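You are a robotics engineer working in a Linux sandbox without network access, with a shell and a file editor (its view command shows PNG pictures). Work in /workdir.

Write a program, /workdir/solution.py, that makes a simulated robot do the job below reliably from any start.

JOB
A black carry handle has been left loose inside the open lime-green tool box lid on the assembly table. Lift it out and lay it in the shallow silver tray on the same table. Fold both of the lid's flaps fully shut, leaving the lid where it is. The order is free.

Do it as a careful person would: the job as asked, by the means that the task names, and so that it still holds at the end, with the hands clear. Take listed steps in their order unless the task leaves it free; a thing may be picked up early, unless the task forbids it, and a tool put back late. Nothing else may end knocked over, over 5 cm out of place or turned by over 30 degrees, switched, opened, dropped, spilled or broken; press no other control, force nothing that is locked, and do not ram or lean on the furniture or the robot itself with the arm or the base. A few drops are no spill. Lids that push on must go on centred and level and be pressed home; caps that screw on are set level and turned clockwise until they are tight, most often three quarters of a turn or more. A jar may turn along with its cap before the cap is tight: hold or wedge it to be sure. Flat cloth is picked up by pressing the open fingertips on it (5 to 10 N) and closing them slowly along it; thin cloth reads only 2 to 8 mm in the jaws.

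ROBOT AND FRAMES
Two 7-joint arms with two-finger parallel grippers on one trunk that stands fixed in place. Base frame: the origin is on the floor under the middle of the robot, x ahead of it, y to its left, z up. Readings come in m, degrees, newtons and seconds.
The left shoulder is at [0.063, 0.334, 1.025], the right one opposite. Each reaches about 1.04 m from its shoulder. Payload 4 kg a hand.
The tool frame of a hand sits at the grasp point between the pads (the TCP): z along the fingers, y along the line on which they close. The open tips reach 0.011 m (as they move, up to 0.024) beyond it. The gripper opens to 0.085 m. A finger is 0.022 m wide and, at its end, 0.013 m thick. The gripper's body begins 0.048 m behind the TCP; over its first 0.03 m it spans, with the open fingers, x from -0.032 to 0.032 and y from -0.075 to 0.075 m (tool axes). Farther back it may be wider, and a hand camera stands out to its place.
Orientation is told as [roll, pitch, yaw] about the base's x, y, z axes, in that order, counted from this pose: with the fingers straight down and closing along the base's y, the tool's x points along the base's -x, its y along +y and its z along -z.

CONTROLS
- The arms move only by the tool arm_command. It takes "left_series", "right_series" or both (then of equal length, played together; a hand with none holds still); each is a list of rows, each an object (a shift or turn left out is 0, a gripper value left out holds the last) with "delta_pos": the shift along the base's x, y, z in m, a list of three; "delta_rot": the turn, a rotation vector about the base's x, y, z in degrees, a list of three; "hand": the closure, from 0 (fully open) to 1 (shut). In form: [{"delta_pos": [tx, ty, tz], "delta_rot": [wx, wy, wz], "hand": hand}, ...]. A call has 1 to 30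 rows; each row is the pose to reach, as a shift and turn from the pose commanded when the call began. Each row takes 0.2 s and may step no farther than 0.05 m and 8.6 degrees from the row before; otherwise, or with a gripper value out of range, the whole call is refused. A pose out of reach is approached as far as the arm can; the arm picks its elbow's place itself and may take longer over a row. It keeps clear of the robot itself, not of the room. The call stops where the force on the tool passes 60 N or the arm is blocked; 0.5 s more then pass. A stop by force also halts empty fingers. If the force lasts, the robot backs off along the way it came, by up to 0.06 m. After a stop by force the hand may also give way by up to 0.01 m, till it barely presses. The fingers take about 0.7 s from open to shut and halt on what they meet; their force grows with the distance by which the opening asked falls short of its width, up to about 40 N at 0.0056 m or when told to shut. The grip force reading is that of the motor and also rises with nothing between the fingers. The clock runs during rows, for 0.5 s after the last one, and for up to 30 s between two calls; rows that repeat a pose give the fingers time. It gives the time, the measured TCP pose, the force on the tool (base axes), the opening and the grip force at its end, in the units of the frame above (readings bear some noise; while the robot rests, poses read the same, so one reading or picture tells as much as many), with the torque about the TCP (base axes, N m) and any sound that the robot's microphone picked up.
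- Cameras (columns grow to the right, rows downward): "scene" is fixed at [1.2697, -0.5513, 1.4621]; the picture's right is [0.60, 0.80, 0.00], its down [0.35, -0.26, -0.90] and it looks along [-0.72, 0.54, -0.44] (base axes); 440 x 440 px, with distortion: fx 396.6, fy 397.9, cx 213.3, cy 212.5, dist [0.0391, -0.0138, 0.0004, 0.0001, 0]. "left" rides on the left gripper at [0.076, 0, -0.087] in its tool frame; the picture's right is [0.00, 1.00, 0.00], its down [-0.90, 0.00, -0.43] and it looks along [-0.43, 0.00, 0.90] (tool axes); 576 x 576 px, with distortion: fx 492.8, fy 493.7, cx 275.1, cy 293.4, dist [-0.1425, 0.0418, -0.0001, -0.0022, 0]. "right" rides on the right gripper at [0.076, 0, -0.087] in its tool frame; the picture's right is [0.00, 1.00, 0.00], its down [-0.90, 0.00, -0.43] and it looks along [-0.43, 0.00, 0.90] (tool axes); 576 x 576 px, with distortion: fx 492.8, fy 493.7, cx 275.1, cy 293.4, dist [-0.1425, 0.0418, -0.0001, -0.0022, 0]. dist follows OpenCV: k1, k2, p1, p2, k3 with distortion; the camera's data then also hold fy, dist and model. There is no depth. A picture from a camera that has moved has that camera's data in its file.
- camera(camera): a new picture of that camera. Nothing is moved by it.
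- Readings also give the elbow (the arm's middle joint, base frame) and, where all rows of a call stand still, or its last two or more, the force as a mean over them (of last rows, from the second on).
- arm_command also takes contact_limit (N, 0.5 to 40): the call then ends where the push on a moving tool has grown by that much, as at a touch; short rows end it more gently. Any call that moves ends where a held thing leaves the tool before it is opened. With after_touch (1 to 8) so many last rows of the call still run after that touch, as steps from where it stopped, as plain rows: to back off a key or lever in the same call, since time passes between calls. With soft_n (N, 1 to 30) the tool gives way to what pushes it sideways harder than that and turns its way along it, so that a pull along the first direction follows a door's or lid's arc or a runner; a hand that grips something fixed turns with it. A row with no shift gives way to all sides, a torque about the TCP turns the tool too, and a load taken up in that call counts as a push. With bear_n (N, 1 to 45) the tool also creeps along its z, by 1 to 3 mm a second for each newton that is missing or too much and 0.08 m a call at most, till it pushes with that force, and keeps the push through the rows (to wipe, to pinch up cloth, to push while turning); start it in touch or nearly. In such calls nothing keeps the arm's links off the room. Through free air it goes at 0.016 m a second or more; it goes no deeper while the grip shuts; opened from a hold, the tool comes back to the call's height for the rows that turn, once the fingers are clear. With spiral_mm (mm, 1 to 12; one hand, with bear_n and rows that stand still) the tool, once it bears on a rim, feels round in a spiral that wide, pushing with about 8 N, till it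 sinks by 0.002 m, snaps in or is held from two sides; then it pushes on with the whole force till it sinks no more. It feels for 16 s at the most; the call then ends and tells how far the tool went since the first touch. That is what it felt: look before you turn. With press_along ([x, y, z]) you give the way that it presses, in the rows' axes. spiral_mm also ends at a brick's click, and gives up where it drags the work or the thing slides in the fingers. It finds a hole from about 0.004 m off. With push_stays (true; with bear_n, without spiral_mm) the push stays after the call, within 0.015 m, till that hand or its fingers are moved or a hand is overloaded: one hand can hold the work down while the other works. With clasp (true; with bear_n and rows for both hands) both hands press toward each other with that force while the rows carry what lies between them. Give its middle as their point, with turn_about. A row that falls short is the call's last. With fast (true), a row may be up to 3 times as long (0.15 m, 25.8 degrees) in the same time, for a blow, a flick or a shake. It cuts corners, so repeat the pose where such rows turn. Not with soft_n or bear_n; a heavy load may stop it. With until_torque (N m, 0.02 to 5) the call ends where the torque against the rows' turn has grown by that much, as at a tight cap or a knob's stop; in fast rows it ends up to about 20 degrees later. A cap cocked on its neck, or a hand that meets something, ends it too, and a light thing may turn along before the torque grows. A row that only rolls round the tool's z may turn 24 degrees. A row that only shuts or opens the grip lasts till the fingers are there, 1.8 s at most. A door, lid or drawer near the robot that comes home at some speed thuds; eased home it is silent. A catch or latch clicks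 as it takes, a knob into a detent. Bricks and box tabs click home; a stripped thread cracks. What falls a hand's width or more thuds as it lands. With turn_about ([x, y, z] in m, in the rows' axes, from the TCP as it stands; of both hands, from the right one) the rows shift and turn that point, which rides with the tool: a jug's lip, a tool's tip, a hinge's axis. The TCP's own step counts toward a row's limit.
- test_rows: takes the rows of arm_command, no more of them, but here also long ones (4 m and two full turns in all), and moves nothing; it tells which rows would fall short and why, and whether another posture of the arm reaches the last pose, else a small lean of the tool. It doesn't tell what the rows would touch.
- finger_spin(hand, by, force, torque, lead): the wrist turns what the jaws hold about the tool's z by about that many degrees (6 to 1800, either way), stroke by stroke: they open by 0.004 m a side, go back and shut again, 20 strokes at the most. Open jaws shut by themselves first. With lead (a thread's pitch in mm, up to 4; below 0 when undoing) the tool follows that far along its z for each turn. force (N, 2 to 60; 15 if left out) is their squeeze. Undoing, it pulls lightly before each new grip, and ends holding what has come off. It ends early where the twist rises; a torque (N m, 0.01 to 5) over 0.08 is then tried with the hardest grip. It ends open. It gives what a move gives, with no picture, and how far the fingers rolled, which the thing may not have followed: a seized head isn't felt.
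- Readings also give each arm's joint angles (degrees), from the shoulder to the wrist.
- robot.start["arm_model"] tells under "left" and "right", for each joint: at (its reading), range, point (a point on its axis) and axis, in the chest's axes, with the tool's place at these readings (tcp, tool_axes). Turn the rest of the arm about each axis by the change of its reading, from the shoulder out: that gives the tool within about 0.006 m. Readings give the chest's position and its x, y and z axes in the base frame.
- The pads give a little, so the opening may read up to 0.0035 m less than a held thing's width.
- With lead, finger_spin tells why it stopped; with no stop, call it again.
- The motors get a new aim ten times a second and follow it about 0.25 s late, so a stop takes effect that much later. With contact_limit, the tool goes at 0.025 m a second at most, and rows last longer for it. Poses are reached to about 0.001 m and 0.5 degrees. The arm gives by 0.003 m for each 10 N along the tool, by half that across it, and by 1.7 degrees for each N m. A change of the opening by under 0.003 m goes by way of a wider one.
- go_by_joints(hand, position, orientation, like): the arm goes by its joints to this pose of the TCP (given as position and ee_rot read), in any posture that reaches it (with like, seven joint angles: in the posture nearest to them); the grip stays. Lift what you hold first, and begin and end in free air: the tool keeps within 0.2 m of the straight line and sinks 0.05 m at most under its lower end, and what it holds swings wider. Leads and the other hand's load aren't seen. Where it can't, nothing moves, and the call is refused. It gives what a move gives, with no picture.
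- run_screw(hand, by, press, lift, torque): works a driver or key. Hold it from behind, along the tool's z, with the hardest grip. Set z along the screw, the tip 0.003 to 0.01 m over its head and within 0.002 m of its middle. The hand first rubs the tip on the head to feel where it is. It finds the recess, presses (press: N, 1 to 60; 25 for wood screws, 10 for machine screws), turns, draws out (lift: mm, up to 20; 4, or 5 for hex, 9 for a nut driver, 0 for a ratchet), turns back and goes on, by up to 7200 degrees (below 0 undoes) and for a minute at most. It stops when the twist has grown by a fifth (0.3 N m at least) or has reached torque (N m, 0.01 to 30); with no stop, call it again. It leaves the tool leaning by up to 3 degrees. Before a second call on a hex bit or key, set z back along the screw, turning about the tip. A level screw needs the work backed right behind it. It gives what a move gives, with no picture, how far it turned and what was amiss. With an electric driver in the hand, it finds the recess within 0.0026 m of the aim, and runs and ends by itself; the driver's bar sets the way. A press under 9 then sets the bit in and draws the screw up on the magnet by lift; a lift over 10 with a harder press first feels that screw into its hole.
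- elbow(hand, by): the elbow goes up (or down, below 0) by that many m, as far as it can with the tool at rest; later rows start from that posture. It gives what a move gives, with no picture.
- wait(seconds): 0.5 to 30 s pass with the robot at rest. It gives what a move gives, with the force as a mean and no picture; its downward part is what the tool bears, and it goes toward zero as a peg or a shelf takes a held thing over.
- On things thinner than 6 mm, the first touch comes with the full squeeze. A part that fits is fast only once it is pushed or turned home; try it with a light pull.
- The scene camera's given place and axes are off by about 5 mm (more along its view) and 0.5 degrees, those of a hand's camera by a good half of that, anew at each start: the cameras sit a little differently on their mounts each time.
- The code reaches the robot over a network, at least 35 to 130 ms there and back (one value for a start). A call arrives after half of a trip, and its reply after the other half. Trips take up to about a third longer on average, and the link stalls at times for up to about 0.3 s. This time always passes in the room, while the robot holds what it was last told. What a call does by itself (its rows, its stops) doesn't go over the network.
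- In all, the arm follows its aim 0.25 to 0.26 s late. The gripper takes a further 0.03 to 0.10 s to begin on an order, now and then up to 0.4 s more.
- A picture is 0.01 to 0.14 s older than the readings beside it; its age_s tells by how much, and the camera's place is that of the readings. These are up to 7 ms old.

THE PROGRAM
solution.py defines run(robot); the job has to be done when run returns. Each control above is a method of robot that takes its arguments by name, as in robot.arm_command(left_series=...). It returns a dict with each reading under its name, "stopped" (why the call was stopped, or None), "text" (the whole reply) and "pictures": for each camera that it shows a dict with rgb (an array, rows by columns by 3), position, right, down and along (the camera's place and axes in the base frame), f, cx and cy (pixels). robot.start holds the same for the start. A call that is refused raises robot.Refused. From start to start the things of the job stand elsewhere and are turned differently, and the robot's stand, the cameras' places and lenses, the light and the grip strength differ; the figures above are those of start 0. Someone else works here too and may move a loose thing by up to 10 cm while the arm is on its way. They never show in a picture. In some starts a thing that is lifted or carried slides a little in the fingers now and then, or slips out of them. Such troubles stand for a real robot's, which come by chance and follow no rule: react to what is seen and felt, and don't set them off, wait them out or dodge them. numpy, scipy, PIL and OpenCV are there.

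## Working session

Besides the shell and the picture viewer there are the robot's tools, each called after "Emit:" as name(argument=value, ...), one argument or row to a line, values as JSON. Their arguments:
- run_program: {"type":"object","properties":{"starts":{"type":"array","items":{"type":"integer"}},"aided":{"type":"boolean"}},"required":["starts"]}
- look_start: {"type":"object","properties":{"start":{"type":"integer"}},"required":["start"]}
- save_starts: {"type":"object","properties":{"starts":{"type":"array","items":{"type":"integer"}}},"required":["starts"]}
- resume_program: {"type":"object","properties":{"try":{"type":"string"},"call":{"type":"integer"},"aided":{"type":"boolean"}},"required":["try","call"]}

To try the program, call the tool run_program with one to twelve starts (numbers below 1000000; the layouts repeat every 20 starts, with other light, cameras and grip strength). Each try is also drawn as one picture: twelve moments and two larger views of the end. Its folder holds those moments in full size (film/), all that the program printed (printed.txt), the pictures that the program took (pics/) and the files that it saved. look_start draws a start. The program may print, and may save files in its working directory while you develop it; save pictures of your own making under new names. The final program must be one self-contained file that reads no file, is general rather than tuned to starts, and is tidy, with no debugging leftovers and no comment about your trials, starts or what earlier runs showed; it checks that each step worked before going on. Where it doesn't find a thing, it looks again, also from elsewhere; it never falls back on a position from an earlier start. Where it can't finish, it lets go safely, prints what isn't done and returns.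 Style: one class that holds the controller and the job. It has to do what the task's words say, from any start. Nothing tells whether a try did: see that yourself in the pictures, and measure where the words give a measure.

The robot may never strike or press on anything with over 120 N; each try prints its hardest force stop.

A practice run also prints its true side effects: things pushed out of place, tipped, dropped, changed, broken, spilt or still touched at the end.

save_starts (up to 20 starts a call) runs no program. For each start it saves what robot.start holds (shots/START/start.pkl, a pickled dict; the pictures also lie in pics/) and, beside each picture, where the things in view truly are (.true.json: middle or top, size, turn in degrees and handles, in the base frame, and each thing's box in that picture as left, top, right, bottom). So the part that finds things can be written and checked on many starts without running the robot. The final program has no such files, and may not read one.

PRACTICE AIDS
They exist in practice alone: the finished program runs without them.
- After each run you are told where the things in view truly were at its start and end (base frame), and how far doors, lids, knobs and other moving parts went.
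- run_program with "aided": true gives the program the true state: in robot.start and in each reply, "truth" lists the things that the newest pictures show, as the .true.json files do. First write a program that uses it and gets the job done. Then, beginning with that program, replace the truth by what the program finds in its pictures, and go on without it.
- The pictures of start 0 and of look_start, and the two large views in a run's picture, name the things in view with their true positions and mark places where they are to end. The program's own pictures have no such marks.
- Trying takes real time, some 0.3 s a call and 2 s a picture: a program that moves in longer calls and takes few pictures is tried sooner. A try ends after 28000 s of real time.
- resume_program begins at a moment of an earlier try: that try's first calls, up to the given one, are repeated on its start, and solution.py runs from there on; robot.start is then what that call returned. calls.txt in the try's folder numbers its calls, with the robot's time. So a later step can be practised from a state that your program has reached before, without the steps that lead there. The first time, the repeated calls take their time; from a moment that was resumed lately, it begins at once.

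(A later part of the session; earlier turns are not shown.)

Emit:
run_program(
  starts=[146,147,148,149,150,151],
  aided=true,
)

```text
start 146: the program ran to its end; ended at 247 s after 96 calls; force stops 0; side effects: none; picture: runs/064_start146/film.png
truly, at the start (base frame, m): carry handle middle [0.69, -0.205, 0.97], turned -90.0 degrees; weighing tray top [0.641, 0.498, 0.854], turned -101.0 degrees; left flap of lid number one middle [0.753, -0.155, 1.03], turned to 91.0 degrees (shut 0.0, open 98.0); right flap of lid number one middle [0.753, -0.403, 1.03], turned to 88.0 degrees (shut 0.0, open 98.0); left closing rod middle [0.598, -0.118, 0.981], turned to -0.0 degrees (shut 0.0, open 80.0); right closing rod middle [0.598, -0.443, 0.981], turned to -0.0 degrees (shut 0.0, open 80.0); tool box lid number one middle [0.752, -0.279, 0.967], turned -90.0 degrees
truly, at the end (base frame, m): carry handle middle [0.641, 0.499, 0.875], turned 169.0 degrees; weighing tray top [0.641, 0.498, 0.854], turned -101.0 degrees; left flap of lid number one middle [0.753, -0.153, 1.03], turned to 93.4 degrees (shut 0.0, open 98.0); right flap of lid number one middle [0.753, -0.403, 1.03], turned to 87.9 degrees (shut 0.0, open 98.0); weighing tray middle [0.641, 0.498, 0.858], turned -101.0 degrees; left press ram middle [0.745, 0.68, 0.95], slid to 0.0 (shut 0.0, open 0.05); right closing rod middle [0.598, -0.443, 0.981], turned to -0.0 degrees (shut 0.0, open 80.0); left closing rod middle [0.598, -0.118, 0.981], turned to -0.0 degrees (shut 0.0, open 80.0); right press ram middle [0.728, 0.214, 0.948], slid to 0.0 (shut 0.0, open 0.05); tool box lid number one middle [0.752, -0.279, 0.967], turned -90.0 degrees
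truly, parts that move: left flap of lid number one turns from 0 (shut) to 98 (open) degrees: 91 at the start, 91 to 93.4 on the way, 93.4 at the end; right flap of lid number one turns from 0 (shut) to 98 (open) degrees: 88 at the start, 87.9 to 88 on the way, 87.9 at the end; left closing rod turns from 0 (shut) to 80 (open) degrees: -0 at the start, -0 to -0 on the way, -0 at the end; right closing rod turns from 0 (shut) to 80 (open) degrees: -0 at the start, -0 to -0 on the way, -0 at the end; left press ram slides from 0 (shut) to 50 (open) mm: 0 at the start, 0 to 0 on the way, 0 at the end; right press ram slides from 0 (shut) to 50 (open) mm: 0 at the start, 0 to 0 on the way, 0 at the end

start 147: the program ran to its end; ended at 159 s after 66 calls; force stops 0; side effects: none; picture: runs/064_start147/film.png
truly, at the start (base frame, m): carry handle middle [0.64, -0.255, 0.97], turned -90.0 degrees; left flap of lid number one middle [0.703, -0.205, 1.03], turned to 91.0 degrees (shut 0.0, open 98.0); right flap of lid number one middle [0.703, -0.453, 1.03], turned to 88.0 degrees (shut 0.0, open 98.0); left closing rod middle [0.548, -0.167, 0.981], turned to -0.0 degrees (shut 0.0, open 80.0); right press ram middle [0.678, 0.164, 0.948], slid to 0.0 (shut 0.0, open 0.05)
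truly, at the end (base frame, m): carry handle middle [0.614, 0.489, 0.875], turned 154.0 degrees; weighing tray top [0.615, 0.489, 0.854], turned -116.0 degrees; left flap of lid number one middle [0.703, -0.205, 1.03], turned to 91.0 degrees (shut 0.0, open 98.0); right flap of lid number one middle [0.703, -0.453, 1.03], turned to 88.0 degrees (shut 0.0, open 98.0); weighing tray middle [0.615, 0.489, 0.858], turned -116.0 degrees; left press ram middle [0.695, 0.63, 0.95], slid to 0.0 (shut 0.0, open 0.05); right press ram middle [0.678, 0.164, 0.948], slid to 0.0 (shut 0.0, open 0.05); left closing rod middle [0.548, -0.167, 0.981], turned to -0.0 degrees (shut 0.0, open 80.0); right closing rod middle [0.548, -0.493, 0.981], turned to -0.0 degrees (shut 0.0, open 80.0); tool box lid number one middle [0.702, -0.329, 0.967], turned -90.0 degrees
truly, parts that move: left flap of lid number one turns from 0 (shut) to 98 (open) degrees: 91 at the start, 91 to 91 on the way, 91 at the end; right flap of lid number one turns from 0 (shut) to 98 (open) degrees: 88 at the start, 88 to 88 on the way, 88 at the end; left closing rod turns from 0 (shut) to 80 (open) degrees: -0 at the start, -0 to -0 on the way, -0 at the end; right press ram slides from 0 (shut) to 50 (open) mm: 0 at the start, 0 to 0 on the way, 0 at the end; right closing rod turns from 0 (shut) to 80 (open) degrees: -0 at the start, -0 to -0 on the way, -0 at the end; left press ram slides from 0 (shut) to 50 (open) mm: 0 at the start, 0 to 0 on the way, 0 at the end

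start 148: the program ran to its end; ended at 155 s after 63 calls; force stops 0; side effects: none; picture: runs/064_start148/film.png
truly, at the start (base frame, m): carry handle middle [0.69, -0.255, 0.97], turned -90.0 degrees; left flap of lid number one middle [0.753, -0.205, 1.03], turned to 91.0 degrees (shut 0.0, open 98.0); right flap of lid number one middle [0.753, -0.453, 1.03], turned to 88.0 degrees (shut 0.0, open 98.0); left closing rod middle [0.598, -0.168, 0.981], turned to -0.0 degrees (shut 0.0, open 80.0); right press ram middle [0.728, 0.164, 0.948], slid to 0.0 (shut 0.0, open 0.05)
truly, at the end (base frame, m): carry handle middle [0.562, 0.35, 0.875], turned -60.0 degrees; weighing tray top [0.562, 0.349, 0.854], turned 30.0 degrees; left flap of lid number one middle [0.753, -0.205, 1.03], turned to 91.0 degrees (shut 0.0, open 98.0); right flap of lid number one middle [0.753, -0.453, 1.03], turned to 88.0 degrees (shut 0.0, open 98.0); weighing tray middle [0.562, 0.349, 0.858], turned 30.0 degrees; left closing rod middle [0.598, -0.168, 0.981], turned to -0.0 degrees (shut 0.0, open 80.0); right press ram middle [0.728, 0.164, 0.948], slid to 0.0 (shut 0.0, open 0.05); right closing rod middle [0.598, -0.493, 0.981], turned to -0.0 degrees (shut 0.0, open 80.0); tool box lid number one middle [0.752, -0.329, 0.967], turned -90.0 degrees
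truly, parts that move: left flap of lid number one turns from 0 (shut) to 98 (open) degrees: 91 at the start, 91 to 91 on the way, 91 at the end; right flap of lid number one turns from 0 (shut) to 98 (open) degrees: 88 at the start, 88 to 88 on the way, 88 at the end; left closing rod turns from 0 (shut) to 80 (open) degrees: -0 at the start, -0 to -0 on the way, -0 at the end; right press ram slides from 0 (shut) to 50 (open) mm: 0 at the start, 0 to 0 on the way, 0 at the end; right closing rod turns from 0 (shut) to 80 (open) degrees: -0 at the start, -0 to -0 on the way, -0 at the end; left press ram slides from 0 (shut) to 50 (open) mm: 0 at the start, 0 to 0 on the way, 0 at the end

start 149: the program ran to its end; ended at 158 s after 66 calls; force stops 0; side effects: none; picture: runs/064_start149/film.png
truly, at the start (base frame, m): carry handle middle [0.699, -0.255, 0.97], turned -90.0 degrees; weighing tray top [0.53, 0.512, 0.854], turned -100.0 degrees; left flap of lid number one middle [0.762, -0.205, 1.03], turned to 91.0 degrees (shut 0.0, open 98.0); right flap of lid number one middle [0.762, -0.453, 1.03], turned to 88.0 degrees (shut 0.0, open 98.0); left closing rod middle [0.598, -0.168, 0.981], turned to -0.0 degrees (shut 0.0, open 80.0); right closing rod middle [0.598, -0.493, 0.981], turned to -0.0 degrees (shut 0.0, open 80.0)
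truly, at the end (base frame, m): carry handle middle [0.532, 0.512, 0.875], turned 170.0 degrees; weighing tray top [0.53, 0.512, 0.854], turned -100.0 degrees; left flap of lid number one middle [0.762, -0.205, 1.03], turned to 91.0 degrees (shut 0.0, open 98.0); right flap of lid number one middle [0.762, -0.453, 1.03], turned to 88.0 degrees (shut 0.0, open 98.0); left press ram middle [0.745, 0.63, 0.95], slid to 0.0 (shut 0.0, open 0.05); weighing tray middle [0.53, 0.512, 0.858], turned -100.0 degrees; left closing rod middle [0.598, -0.168, 0.981], turned to -0.0 degrees (shut 0.0, open 80.0); right press ram middle [0.728, 0.164, 0.948], slid to 0.0 (shut 0.0, open 0.05); right closing rod middle [0.598, -0.493, 0.981], turned to -0.0 degrees (shut 0.0, open 80.0); tool box lid number one middle [0.761, -0.329, 0.967], turned -90.0 degrees
truly, parts that move: left flap of lid number one turns from 0 (shut) to 98 (open) degrees: 91 at the start, 91 to 91 on the way, 91 at the end; right flap of lid number one turns from 0 (shut) to 98 (open) degrees: 88 at the start, 88 to 88 on the way, 88 at the end; left closing rod turns from 0 (shut) to 80 (open) degrees: -0 at the start, -0 to -0 on the way, -0 at the end; right closing rod turns from 0 (shut) to 80 (open) degrees: -0 at the start, -0 to -0 on the way, -0 at the end; left press ram slides from 0 (shut) to 50 (open) mm: 0 at the start, 0 to 0 on the way, 0 at the end; right press ram slides from 0 (shut) to 50 (open) mm: 0 at the start, 0 to 0 on the way, 0 at the end

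start 150: the program ran to its end; ended at 472 s after 174 calls; force stops 0; side effects: handle was dropped, not set down; picture: runs/064_start150/film.png
truly, at the start (base frame, m): carry handle middle [0.652, -0.255, 0.97], turned -90.0 degrees; weighing tray top [0.745, 0.493, 0.854], turned -40.0 degrees; left flap of lid number one middle [0.715, -0.205, 1.03], turned to 91.0 degrees (shut 0.0, open 98.0); right flap of lid number one middle [0.715, -0.453, 1.03], turned to 88.0 degrees (shut 0.0, open 98.0); left closing rod middle [0.548, -0.168, 0.981], turned to -0.0 degrees (shut 0.0, open 80.0); right closing rod middle [0.548, -0.493, 0.981], turned to -0.0 degrees (shut 0.0, open 80.0); right press ram middle [0.678, 0.164, 0.948], slid to 0.0 (shut 0.0, open 0.05); tool box lid number one middle [0.714, -0.329, 0.967], turned -90.0 degrees
truly, at the end (base frame, m): carry handle middle [0.743, 0.49, 0.868], turned 51.0 degrees; weighing tray top [0.745, 0.493, 0.854], turned -40.0 degrees; left flap of lid number one middle [0.715, -0.201, 1.03], turned to 97.9 degrees (shut 0.0, open 98.0); right flap of lid number one middle [0.715, -0.454, 1.03], turned to 87.9 degrees (shut 0.0, open 98.0); weighing tray middle [0.745, 0.493, 0.858], turned -40.0 degrees; left press ram middle [0.695, 0.63, 0.95], slid to 0.0 (shut 0.0, open 0.05); right press ram middle [0.678, 0.164, 0.948], slid to 0.0 (shut 0.0, open 0.05); left closing rod middle [0.548, -0.168, 0.981], turned to -0.0 degrees (shut 0.0, open 80.0); right closing rod middle [0.548, -0.493, 0.981], turned to -0.0 degrees (shut 0.0, open 80.0); tool box lid number one middle [0.714, -0.33, 0.967], turned -90.0 degrees
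truly, parts that move: left flap of lid number one turns from 0 (shut) to 98 (open) degrees: 91 at the start, 91 to 97.9 on the way, 97.9 at the end; right flap of lid number one turns from 0 (shut) to 98 (open) degrees: 88 at the start, 87.9 to 88 on the way, 87.9 at the end; left closing rod turns from 0 (shut) to 80 (open) degrees: -0 at the start, -0 to -0 on the way, -0 at the end; right closing rod turns from 0 (shut) to 80 (open) degrees: -0 at the start, -0 to -0 on the way, -0 at the end; right press ram slides from 0 (shut) to 50 (open) mm: 0 at the start, 0 to 0 on the way, 0 at the end; left press ram slides from 0 (shut) to 50 (open) mm: 0 at the start, 0 to 0 on the way, 0 at the end

start 151: the program ran to its end; ended at 197 s after 75 calls; force stops 0; side effects: none; picture: runs/064_start151/film.png
truly, at the start (base frame, m): carry handle middle [0.69, -0.155, 0.97], turned -90.0 degrees; weighing tray top [0.735, 0.584, 0.854], turned 175.0 degrees; left flap of lid number one middle [0.753, -0.105, 1.03], turned to 91.0 degrees (shut 0.0, open 98.0); right flap of lid number one middle [0.753, -0.353, 1.03], turned to 88.0 degrees (shut 0.0, open 98.0); left closing rod middle [0.598, -0.068, 0.981], turned to -0.0 degrees (shut 0.0, open 80.0); right closing rod middle [0.598, -0.393, 0.981], turned to -0.0 degrees (shut 0.0, open 80.0)
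truly, at the end (base frame, m): carry handle middle [0.737, 0.586, 0.875], turned -95.0 degrees; weighing tray top [0.735, 0.584, 0.854], turned 175.0 degrees; left flap of lid number one middle [0.753, -0.105, 1.03], turned to 91.0 degrees (shut 0.0, open 98.0); right flap of lid number one middle [0.753, -0.353, 1.03], turned to 88.0 degrees (shut 0.0, open 98.0); weighing tray middle [0.735, 0.584, 0.858], turned 175.0 degrees; left press ram middle [0.745, 0.73, 0.95], slid to 0.0 (shut 0.0, open 0.05); right press ram middle [0.728, 0.264, 0.948], slid to 0.0 (shut 0.0, open 0.05); right closing rod middle [0.598, -0.393, 0.981], turned to -0.0 degrees (shut 0.0, open 80.0); left closing rod middle [0.598, -0.068, 0.981], turned to -0.0 degrees (shut 0.0, open 80.0); tool box lid number one middle [0.752, -0.229, 0.967], turned -90.0 degrees
truly, parts that move: left flap of lid number one turns from 0 (shut) to 98 (open) degrees: 91 at the start, 91 to 91 on the way, 91 at the end; right flap of lid number one turns from 0 (shut) to 98 (open) degrees: 88 at the start, 88 to 88 on the way, 88 at the end; left closing rod turns from 0 (shut) to 80 (open) degrees: -0 at the start, -0 to -0 on the way, -0 at the end; right closing rod turns from 0 (shut) to 80 (open) degrees: -0 at the start, -0 to -0 on the way, -0 at the end; left press ram slides from 0 (shut) to 50 (open) mm: 0 at the start, 0 to 0 on the way, 0 at the end; right press ram slides from 0 (shut) to 50 (open) mm: 0 at the start, 0 to 0 on the way, 0 at the end
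```

```bash
cd /workdir; ./an 064
```

```text
146 doubt nopick#24 (-0.07,0.10,0.97) drag#43 (-0.08,0.07,0.97) (-0.16,0.32,0.87) (-0.11,0.78,0.88) OK t=246.9  
147 (-0.16,0.31,0.87) (-0.09,0.82,0.88) OK t=159.2  
148 (-0.16,0.31,0.87) (-0.19,0.68,0.88) OK t=154.5  
149 (-0.16,0.31,0.87) (-0.23,0.84,0.88) OK t=158.2  
150 doubt nopick#24 (-0.05,0.10,0.97) drag#43 (-0.05,0.06,0.97) nopick#60 (-0.05,0.06,0.97) (-0.16,0.31,0.87) Dl (-0.10,0.53,1.04) Dl (-0.30,0.54,0.86) Dl (-0.15,0.36,0.86) (0.03,0.82,0.87) OK t=472.1  
151 (-0.16,0.31,0.87) doubt nopick#44 (-0.21,0.28,0.87) (-0.01,0.82,0.88) OK t=196.5  
```

```bash
cd /workdir; ./lg 064 150 | cut -c1-230 | head -60
```

```text
#11 v3 find_lid [ 0.7145 -0.329 ] 0.04 (90.731,88.128) TRUE [ 0.714 -0.33 ] 91.0 88.0
#16 v5 find_tray P[0.0324,0.8219,0.854,0.0,0.0,140.0] TRUE [0.0311,0.822,0.858] yaw -40.0 tilt 0
#21 v7 find_handle -> P[-0.0623,0.0746,0.9701,0.1,0,-0.2] q=0.82 TRUE [-0.0624,0.0741,0.97] yaw -90.0 tilt 0
#21 v7 plan_transfer -> {hand=right grasp=T[-0.062,0.07,0.991,0,0,20] o=0.038 w=0.029 grip_cost=6.281 place=T[-0.16,0.306,0.892,0,0,20] to_tray=False cost=21.281} 
#24 v8 confirm_handle q=0.10 TRUE [-0.0504,0.101,0.97] yaw -90.0 tilt 0
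#24 v8 pick -> False 
#29 v10 find_lid [ 0.7143 -0.3294] -0.00 (90.913,87.884) TRUE [ 0.714 -0.33 ] 91.0 88.0
#33 v12 find_handle -> P[-0.0499,0.1017,0.9702,0.1,0.1,0.4] q=0.83 TRUE [-0.0504,0.101,0.97] yaw -90.0 tilt 0
#33 v12 plan_transfer 
better_places n=7 best=16.8
#33 v12 tow -> False 
  dragplan n=17 T[-0.05,0.098,1.017,-90,0,15] T[-0.07,0.095,1.017,-90,0,15] T[-0.05,0.06,1.017,-90,0,15]
   #39 t=98.4 right stop=F T[-0.05,0.097,1.017,-90,0,15] F=[0.2,0.0,0.3]
  dragged True from T[-0.05,0.098,1.017,-90,0,15] to T[-0.049,0.059,1.017,-90,0,15] F=[-0.8,0.6,5.2]
#43 v13 drag -> True 
#43 v13 shift_clear -> True 
#48 v15 find_lid [ 0.7146 -0.3291] -0.07 (90.920,87.996) TRUE [ 0.714 -0.33 ] 91.1 87.9
#52 v17 find_handle -> P[-0.0493,0.0638,0.9701,0.1,0,179.7] q=0.78 TRUE [-0.0494,0.063,0.97] yaw -90.0 tilt 0
#52 v17 plan_transfer -> {hand=right grasp=T[-0.049,0.065,0.983,0,0,0] o=0.035 w=0.026 grip_cost=7.925 place=T[-0.16,0.312,0.884,0,0,0] to_tray=False cost=22.952} 
   #58 t=149.6 right stop=F T[-0.049,0.065,0.988,0,0,0] F=[-0.5,1.1,0.3]
#60 v19 pick -> False 
#66 v21 find_lid [ 0.7144 -0.3294] -0.03 (98.150,87.860) TRUE [ 0.714 -0.33 ] 97.9 87.9
#70 v23 find_handle -> P[-0.0489,0.0639,0.9702,-0.1,-0.1,179.7] q=0.78 TRUE [-0.0494,0.063,0.97] yaw -90.0 tilt 0
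#70 v23 plan_transfer -> {hand=right grasp=T[-0.019,0.065,0.984,0,-8,0] o=0.035 w=0.026 grip_cost=7.127 place=T[-0.13,0.311,0.884,0,-8,0] to_tray=False cost=22.127} 
   #82 t=202.1 right stop=F T[-0.13,0.311,0.885,0,-8,0] F=[0.8,0.4,0.5]
#84 v25 deliver -> [0.549,-0.02,0.87] 
#87 v26 find_tray P[0.0312,0.8223,0.854,0.0,0.0,140.0] TRUE [0.0311,0.822,0.858] yaw -40.0 tilt 0
#91 v28 find_handle -> P[-0.161,0.3114,0.871,0.0,0,0.3] q=0.75 TRUE [-0.1603,0.3111,0.871] yaw -90.0 tilt 0
#91 v28 plan_transfer -> {hand=left grasp=T[-0.161,0.311,0.886,0,0,12] o=0.052 w=0.028 grip_cost=1.144 place=T[0.03,0.821,0.891,-39,-11,13] to_tray=True cost=1.796} 
DROP left at [-0.079  0.485  1.165] 95
   #102 t=255.6 left stop=None ['heard: thud'] T[-0.078,0.485,1.182,-85,-12,1] F=[1.2,0.0,-0.1]
#106 v31 find_tray P[0.0321,0.8214,0.854,0.0,0.0,140.0] TRUE [0.0311,0.822,0.858] yaw -40.0 tilt 0
#110 v33 find_handle -> P[-0.0993,0.5276,1.0444,82.8,4.7,83.6] q=0.60 TRUE [-0.0991,0.5271,1.045] yaw 90.0 tilt 90
#110 v33 plan_transfer -> {hand=left grasp=T[-0.085,0.561,1.064,83,-6,-14] o=0.039 w=0.015 grip_cost=5.140 place=T[0.046,0.786,0.889,-39,-3,16] to_tray=True cost=11.908}  [11s]
DROP left at [-0.229  0.527  1.097] 98
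   #121 t=309.4 left stop=None ['heard: thud'] T[-0.227,0.562,1.117,96,-9,-12] F=[0.4,0.6,0.1]
#125 v36 find_tray P[0.0323,0.822,0.854,0.0,0.0,140.0] TRUE [0.0311,0.822,0.858] yaw -40.0 tilt 0
#129 v38 find_handle -> P[-0.2961,0.5368,0.8634,87.5,0.4,115.4] q=0.50 TRUE [-0.2971,0.5362,0.864] yaw -155.0 tilt 94
#129 v38 plan_transfer -> {hand=left grasp=T[-0.296,0.579,0.887,118,2,-22] o=0.044 w=0.020 grip_cost=9.853 place=T[0.045,0.783,0.908,-35,-4,21] to_tray=True cost=17.811}  [17s]
   #138 t=365.8 left stop=F T[-0.302,0.577,0.894,128,-1,-22] F=[0.8,0.0,-1.0]
way_out 3
DROP left at [-0.165  0.432  1.109] 95
   #143 t=392.2 left stop=None ['heard: thud'] T[-0.181,0.392,1.134,-82,-10,19] F=[0.9,0.0,-0.3]
#147 v41 find_tray P[0.0309,0.8213,0.854,0.0,0.0,140.0] TRUE [0.0311,0.822,0.858] yaw -40.0 tilt 0
#151 v43 find_handle -> P[-0.1459,0.3593,0.8636,-90.0,0.1,7.6] q=0.67 TRUE [-0.1462,0.3581,0.864] yaw 98.0 tilt 94
#151 v43 plan_transfer -> {hand=left grasp=T[-0.147,0.367,0.885,7,2,16] o=0.045 w=0.021 grip_cost=7.554 place=T[0.034,0.825,0.891,-38,-13,16] to_tray=True cost=8.929}  [11s]
   #165 t=457.0 left stop=F T[0.034,0.826,0.901,-38,-13,16] F=[-0.3,0.0,-0.4]
#167 v45 deliver -> [0.737,0.484,0.874] 
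#170 v46 find_tray P[0.0306,0.8222,0.854,0.0,0.0,140.0] TRUE [0.0311,0.822,0.858] yaw -40.0 tilt 0
#174 v48 find_handle -> P[0.0296,0.819,0.8675,90.1,0.0,140.6] q=0.68 TRUE [0.0291,0.819,0.868] yaw 51.0 tilt 94
RESULT OK drops left 0
end t=472.1 calls=174 undone=[1,-1] cpu=164
```

```bash
cd /workdir/dev; cp job.py job_064.py; awk 'length>120 {print NR": "$0}' job.py
```

```text
104: DRAG_SITES = [((x, 0, 0.0135), -1, 1) for x in (0, -0.035, 0.035)] + [((x, 0, 0.0135), -0.5, 1) for x in (-0.065, 0.065)]
152:     return frame(values[..., :3], Rotation.from_euler('zyx', values[..., 3:], degrees=True).as_matrix() @ CAMERA_OUTWARD)
159:     along = np.r_[0, np.cumsum(np.maximum(np.linalg.norm(moves[:, :3], axis=1), 0.005 * np.abs(moves[:, 3:]).sum(axis=1)))]
248:     return np.max([(span[..., 0] - 0.712) / 0.1, (0.3 - span[..., 0]) / 0.1, (angle_between(forearm, fingers) - 111) / 50,
265:     parts = [corners((-0.2075, 0.2075, -0.125, 0.125, 0.95, 0.988)), corners((-0.18, 0.18, -0.1285, 0.1285, 0.95, 0.984))]
269:         parts += [placed(flap_frame(side, angle), part) for part in (plate, corners((-0.02, 0.02, 0.08, 0.099, 0.002, 0.006)))]
348:     return offsets[best + 1] + np.clip(0.5 * (after - before) / np.maximum(2 * peak - before - after, 1e-6), -1, 1), peak
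393:         scores = np.nan_to_num(score(np.array([np.roll(means[strip[2:]], (-round(strip[1] / step), -round(strip[0] / step)), (0, 1))
418:         self.undone = {'handle': 'the handle is not in the tray', 1: 'the left flap is not shut', -1: 'the right flap is not shut'}
560:         """Crosses to the tray's side of the near press, so that the handle is high only where a fall would do no harm."""
571:         costs += 8 * np.linalg.norm(spots - target, axis=1) + tightness(self.clearance(stops, self.opening(hand), 0.03, hold), 0.03)
705:         ranges, pitches, rolls = grid(distance + np.arange(-0.08, 0.13, 0.04), np.arange(-42, 32, 6), np.arange(-36, 37, 6))
713:         best, _ = cheapest(costs, lambda chosen: 3 * tightness(self.clearance(tools[chosen], FULL_OPEN, 0.04) - 0.01, 0.03), 50)
747:         values, quality = max(fits, key=lambda fit: fit[1] - 0.001 * np.abs(fit[0][3:] - list(self.flaps.values())).sum())
753:         points = placed(frame((values[0], values[1], DIVIDER_TOP), turn(Z, values[2])), np.c_[along, divider + shift + flank, 0 * along])
754:         reds = np.concatenate([sample(view['red'], project(view, points.reshape(3 * len(shifts), -1, 3))) for view in views], axis=1)
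757:         return fit_outline(views, 'lime', lid_parts, values, (0.02, 0.00002, 3, *np.where(values[3:] > 45, 8, 0.1)), (6, 4, 3))
762:         patches = cv2.findContours(np.uint8((view['lime'] > 0.5) * view['free']), cv2.RETR_EXTERNAL, cv2.CHAIN_APPROX_SIMPLE)[0]
774:         x, y, yaw = minimize(mismatch, simplex[0], method='Nelder-Mead', options={'initial_simplex': simplex, 'maxfev': 150}).x
820:                 handle, quality = self.fit_any_way_up([first, second], guess @ frame(BAR_MIDDLE)) if second else (None, 0)
835:         found = sum((scan(view, view['dark'], height, strips, score, 0.003, range(0, 180, 6)) for height in (0.885, 0.98, 1.05)), [])
840:             if value > 0.7 and len(bars) < 4 and new and -0.01 < bar[2, 3] - self.floor_under(bar[:3, 3] + 0.08 * Z) < 0.07:
849:         values, quality = fit_outline(views, 'dark', lambda values: [placed(p, part) for p in [pose(values)] for part in HANDLE_PARTS],
854:         """The best fit of the handle round a guess of its bar; lying flat counts as likelier than leaning or floating."""
864:         fits = [rated(bar @ frame(axes=turn(X, roll)) @ frame(-BAR_MIDDLE), False) for roll in range(0, 360, 90 // len(views))]
868:             fits.append(rated(frame(on_plane(views[0], project(views[0], bar[:3, 3]), middle[2]) - middle) @ lying, True))
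875:         return np.mean([sample(view['free'], project(view, points[None])) * ~hidden(view['camera'][:3, 3], points, self.obstacles(0))
893:         seen, quality = self.fit_handle([self.picture(hand)], handle, (0.003, 0.003, 0.0003, 0.2, 0.2, 1.5), (24, 16, 12, 8, 8))
902:         return (np.abs(points[:, :2]) < TRAY_HALF).all() and abs(points[:, 2].min()) < 0.006 and abs(handle[2, 0]) < 0.04
914:                                              (x - 0.003, x + 0.002, -y, y, 0, rim)] + mirrored([(-x, x, y - 0.003, y + 0.002, 0, rim)])))
921:         below = (np.abs(local[:, :2]) < halves[:, :2]).all(axis=1) & (local[:, 2] > halves[:, 2]) & (poses[:, 2, 2] > 0.99)
951:         costs += sum(strain_cost(hand, pose) for pose in (grasps, grasps @ frame(-STANDOFF * Z), frame(0.07 * Z) @ grasps))
972:         rolls, pitches, ways = (column[:, None] for column in grid(np.arange(-48, 49, 4) if usable else [], pitches, (-1, 1)))
987:         costs = cost + np.interp(overlaps, GRIP_DEPTHS, DEPTH_COSTS) + np.where(needs_back & (overlaps > 0.02), np.inf, 0)
994:             spots, spot_costs = self.tray @ frame(np.outer((0, -0.016, 0.016, -0.029, 0.029), Y)), np.array([0, 2, 2, 6, 6])
998:         spot, yaws, rolls, pitches = grid(range(len(spots)), (0, 180), np.arange(-180, 180, 5), (0, -8, 8) if to_tray else (0,))
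1016:         """The level shifts of the handle that are open and make it clearly easier to grip, and the cost of each place."""
1040:             poses = [frame(share * shifts[shift[chosen]] + 0.006 * Z) @ grasps[grasp[chosen]] for share in (0.25, 0.5, 0.75, 1)]
1046:         return None if best is None else {'hand': hand, 'handle': handle, 'grasp': grasps[grasp[best]], 'shift': shifts[shift[best]],
1050:         """Tool poses that draw the handle along, or None. They zigzag along the bar, since a straight pull would tip it."""
1052:         sites, insets, sides, yaws, leans, pitches = grid(range(len(spots)), (-0.4, 0, 0.3, 0.6, 0.85), (0, 180), range(0, 360, 90),
1087:         return np.array([walk(step / count, step % 2, *(option[[best]] for option in options))[0][0] for step in range(count + 1)])
1090:         """Tool coordinates along a way to the goal, or None. Failing a plain one, it first heads for the parking place."""
1097:             turnings = ((out[:index], self.plain_route(hand, tool_at(out[index]), goal)) for index in range(1, len(out) - 1))
1174:         for cruise in itertools.product(np.arange(0.92, 1.3, 0.04 if hold is None else 0.02), (0, 0.06, 0.12), (90, -22)):
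1175:             routes += [up + down[::-1] for up, down in itertools.product(*(climbs(*end, *cruise) for end in zip(ends, end_gaps)))]
1209:             self.call('go_by_joints', hand=hand, position=parking[:3, 3].tolist(), orientation=turned.tolist(), like=ELBOW_UP)
1228:                              'delta_rot': Rotation.from_matrix(pose[:3, :3] @ now[:3, :3].T).as_rotvec(degrees=True).tolist()})
1241:         return self.follow(hand, tool_at(line_through([coordinates(self.tool(hand)), coordinates(goal)], step)[0][1:]), guard)
```

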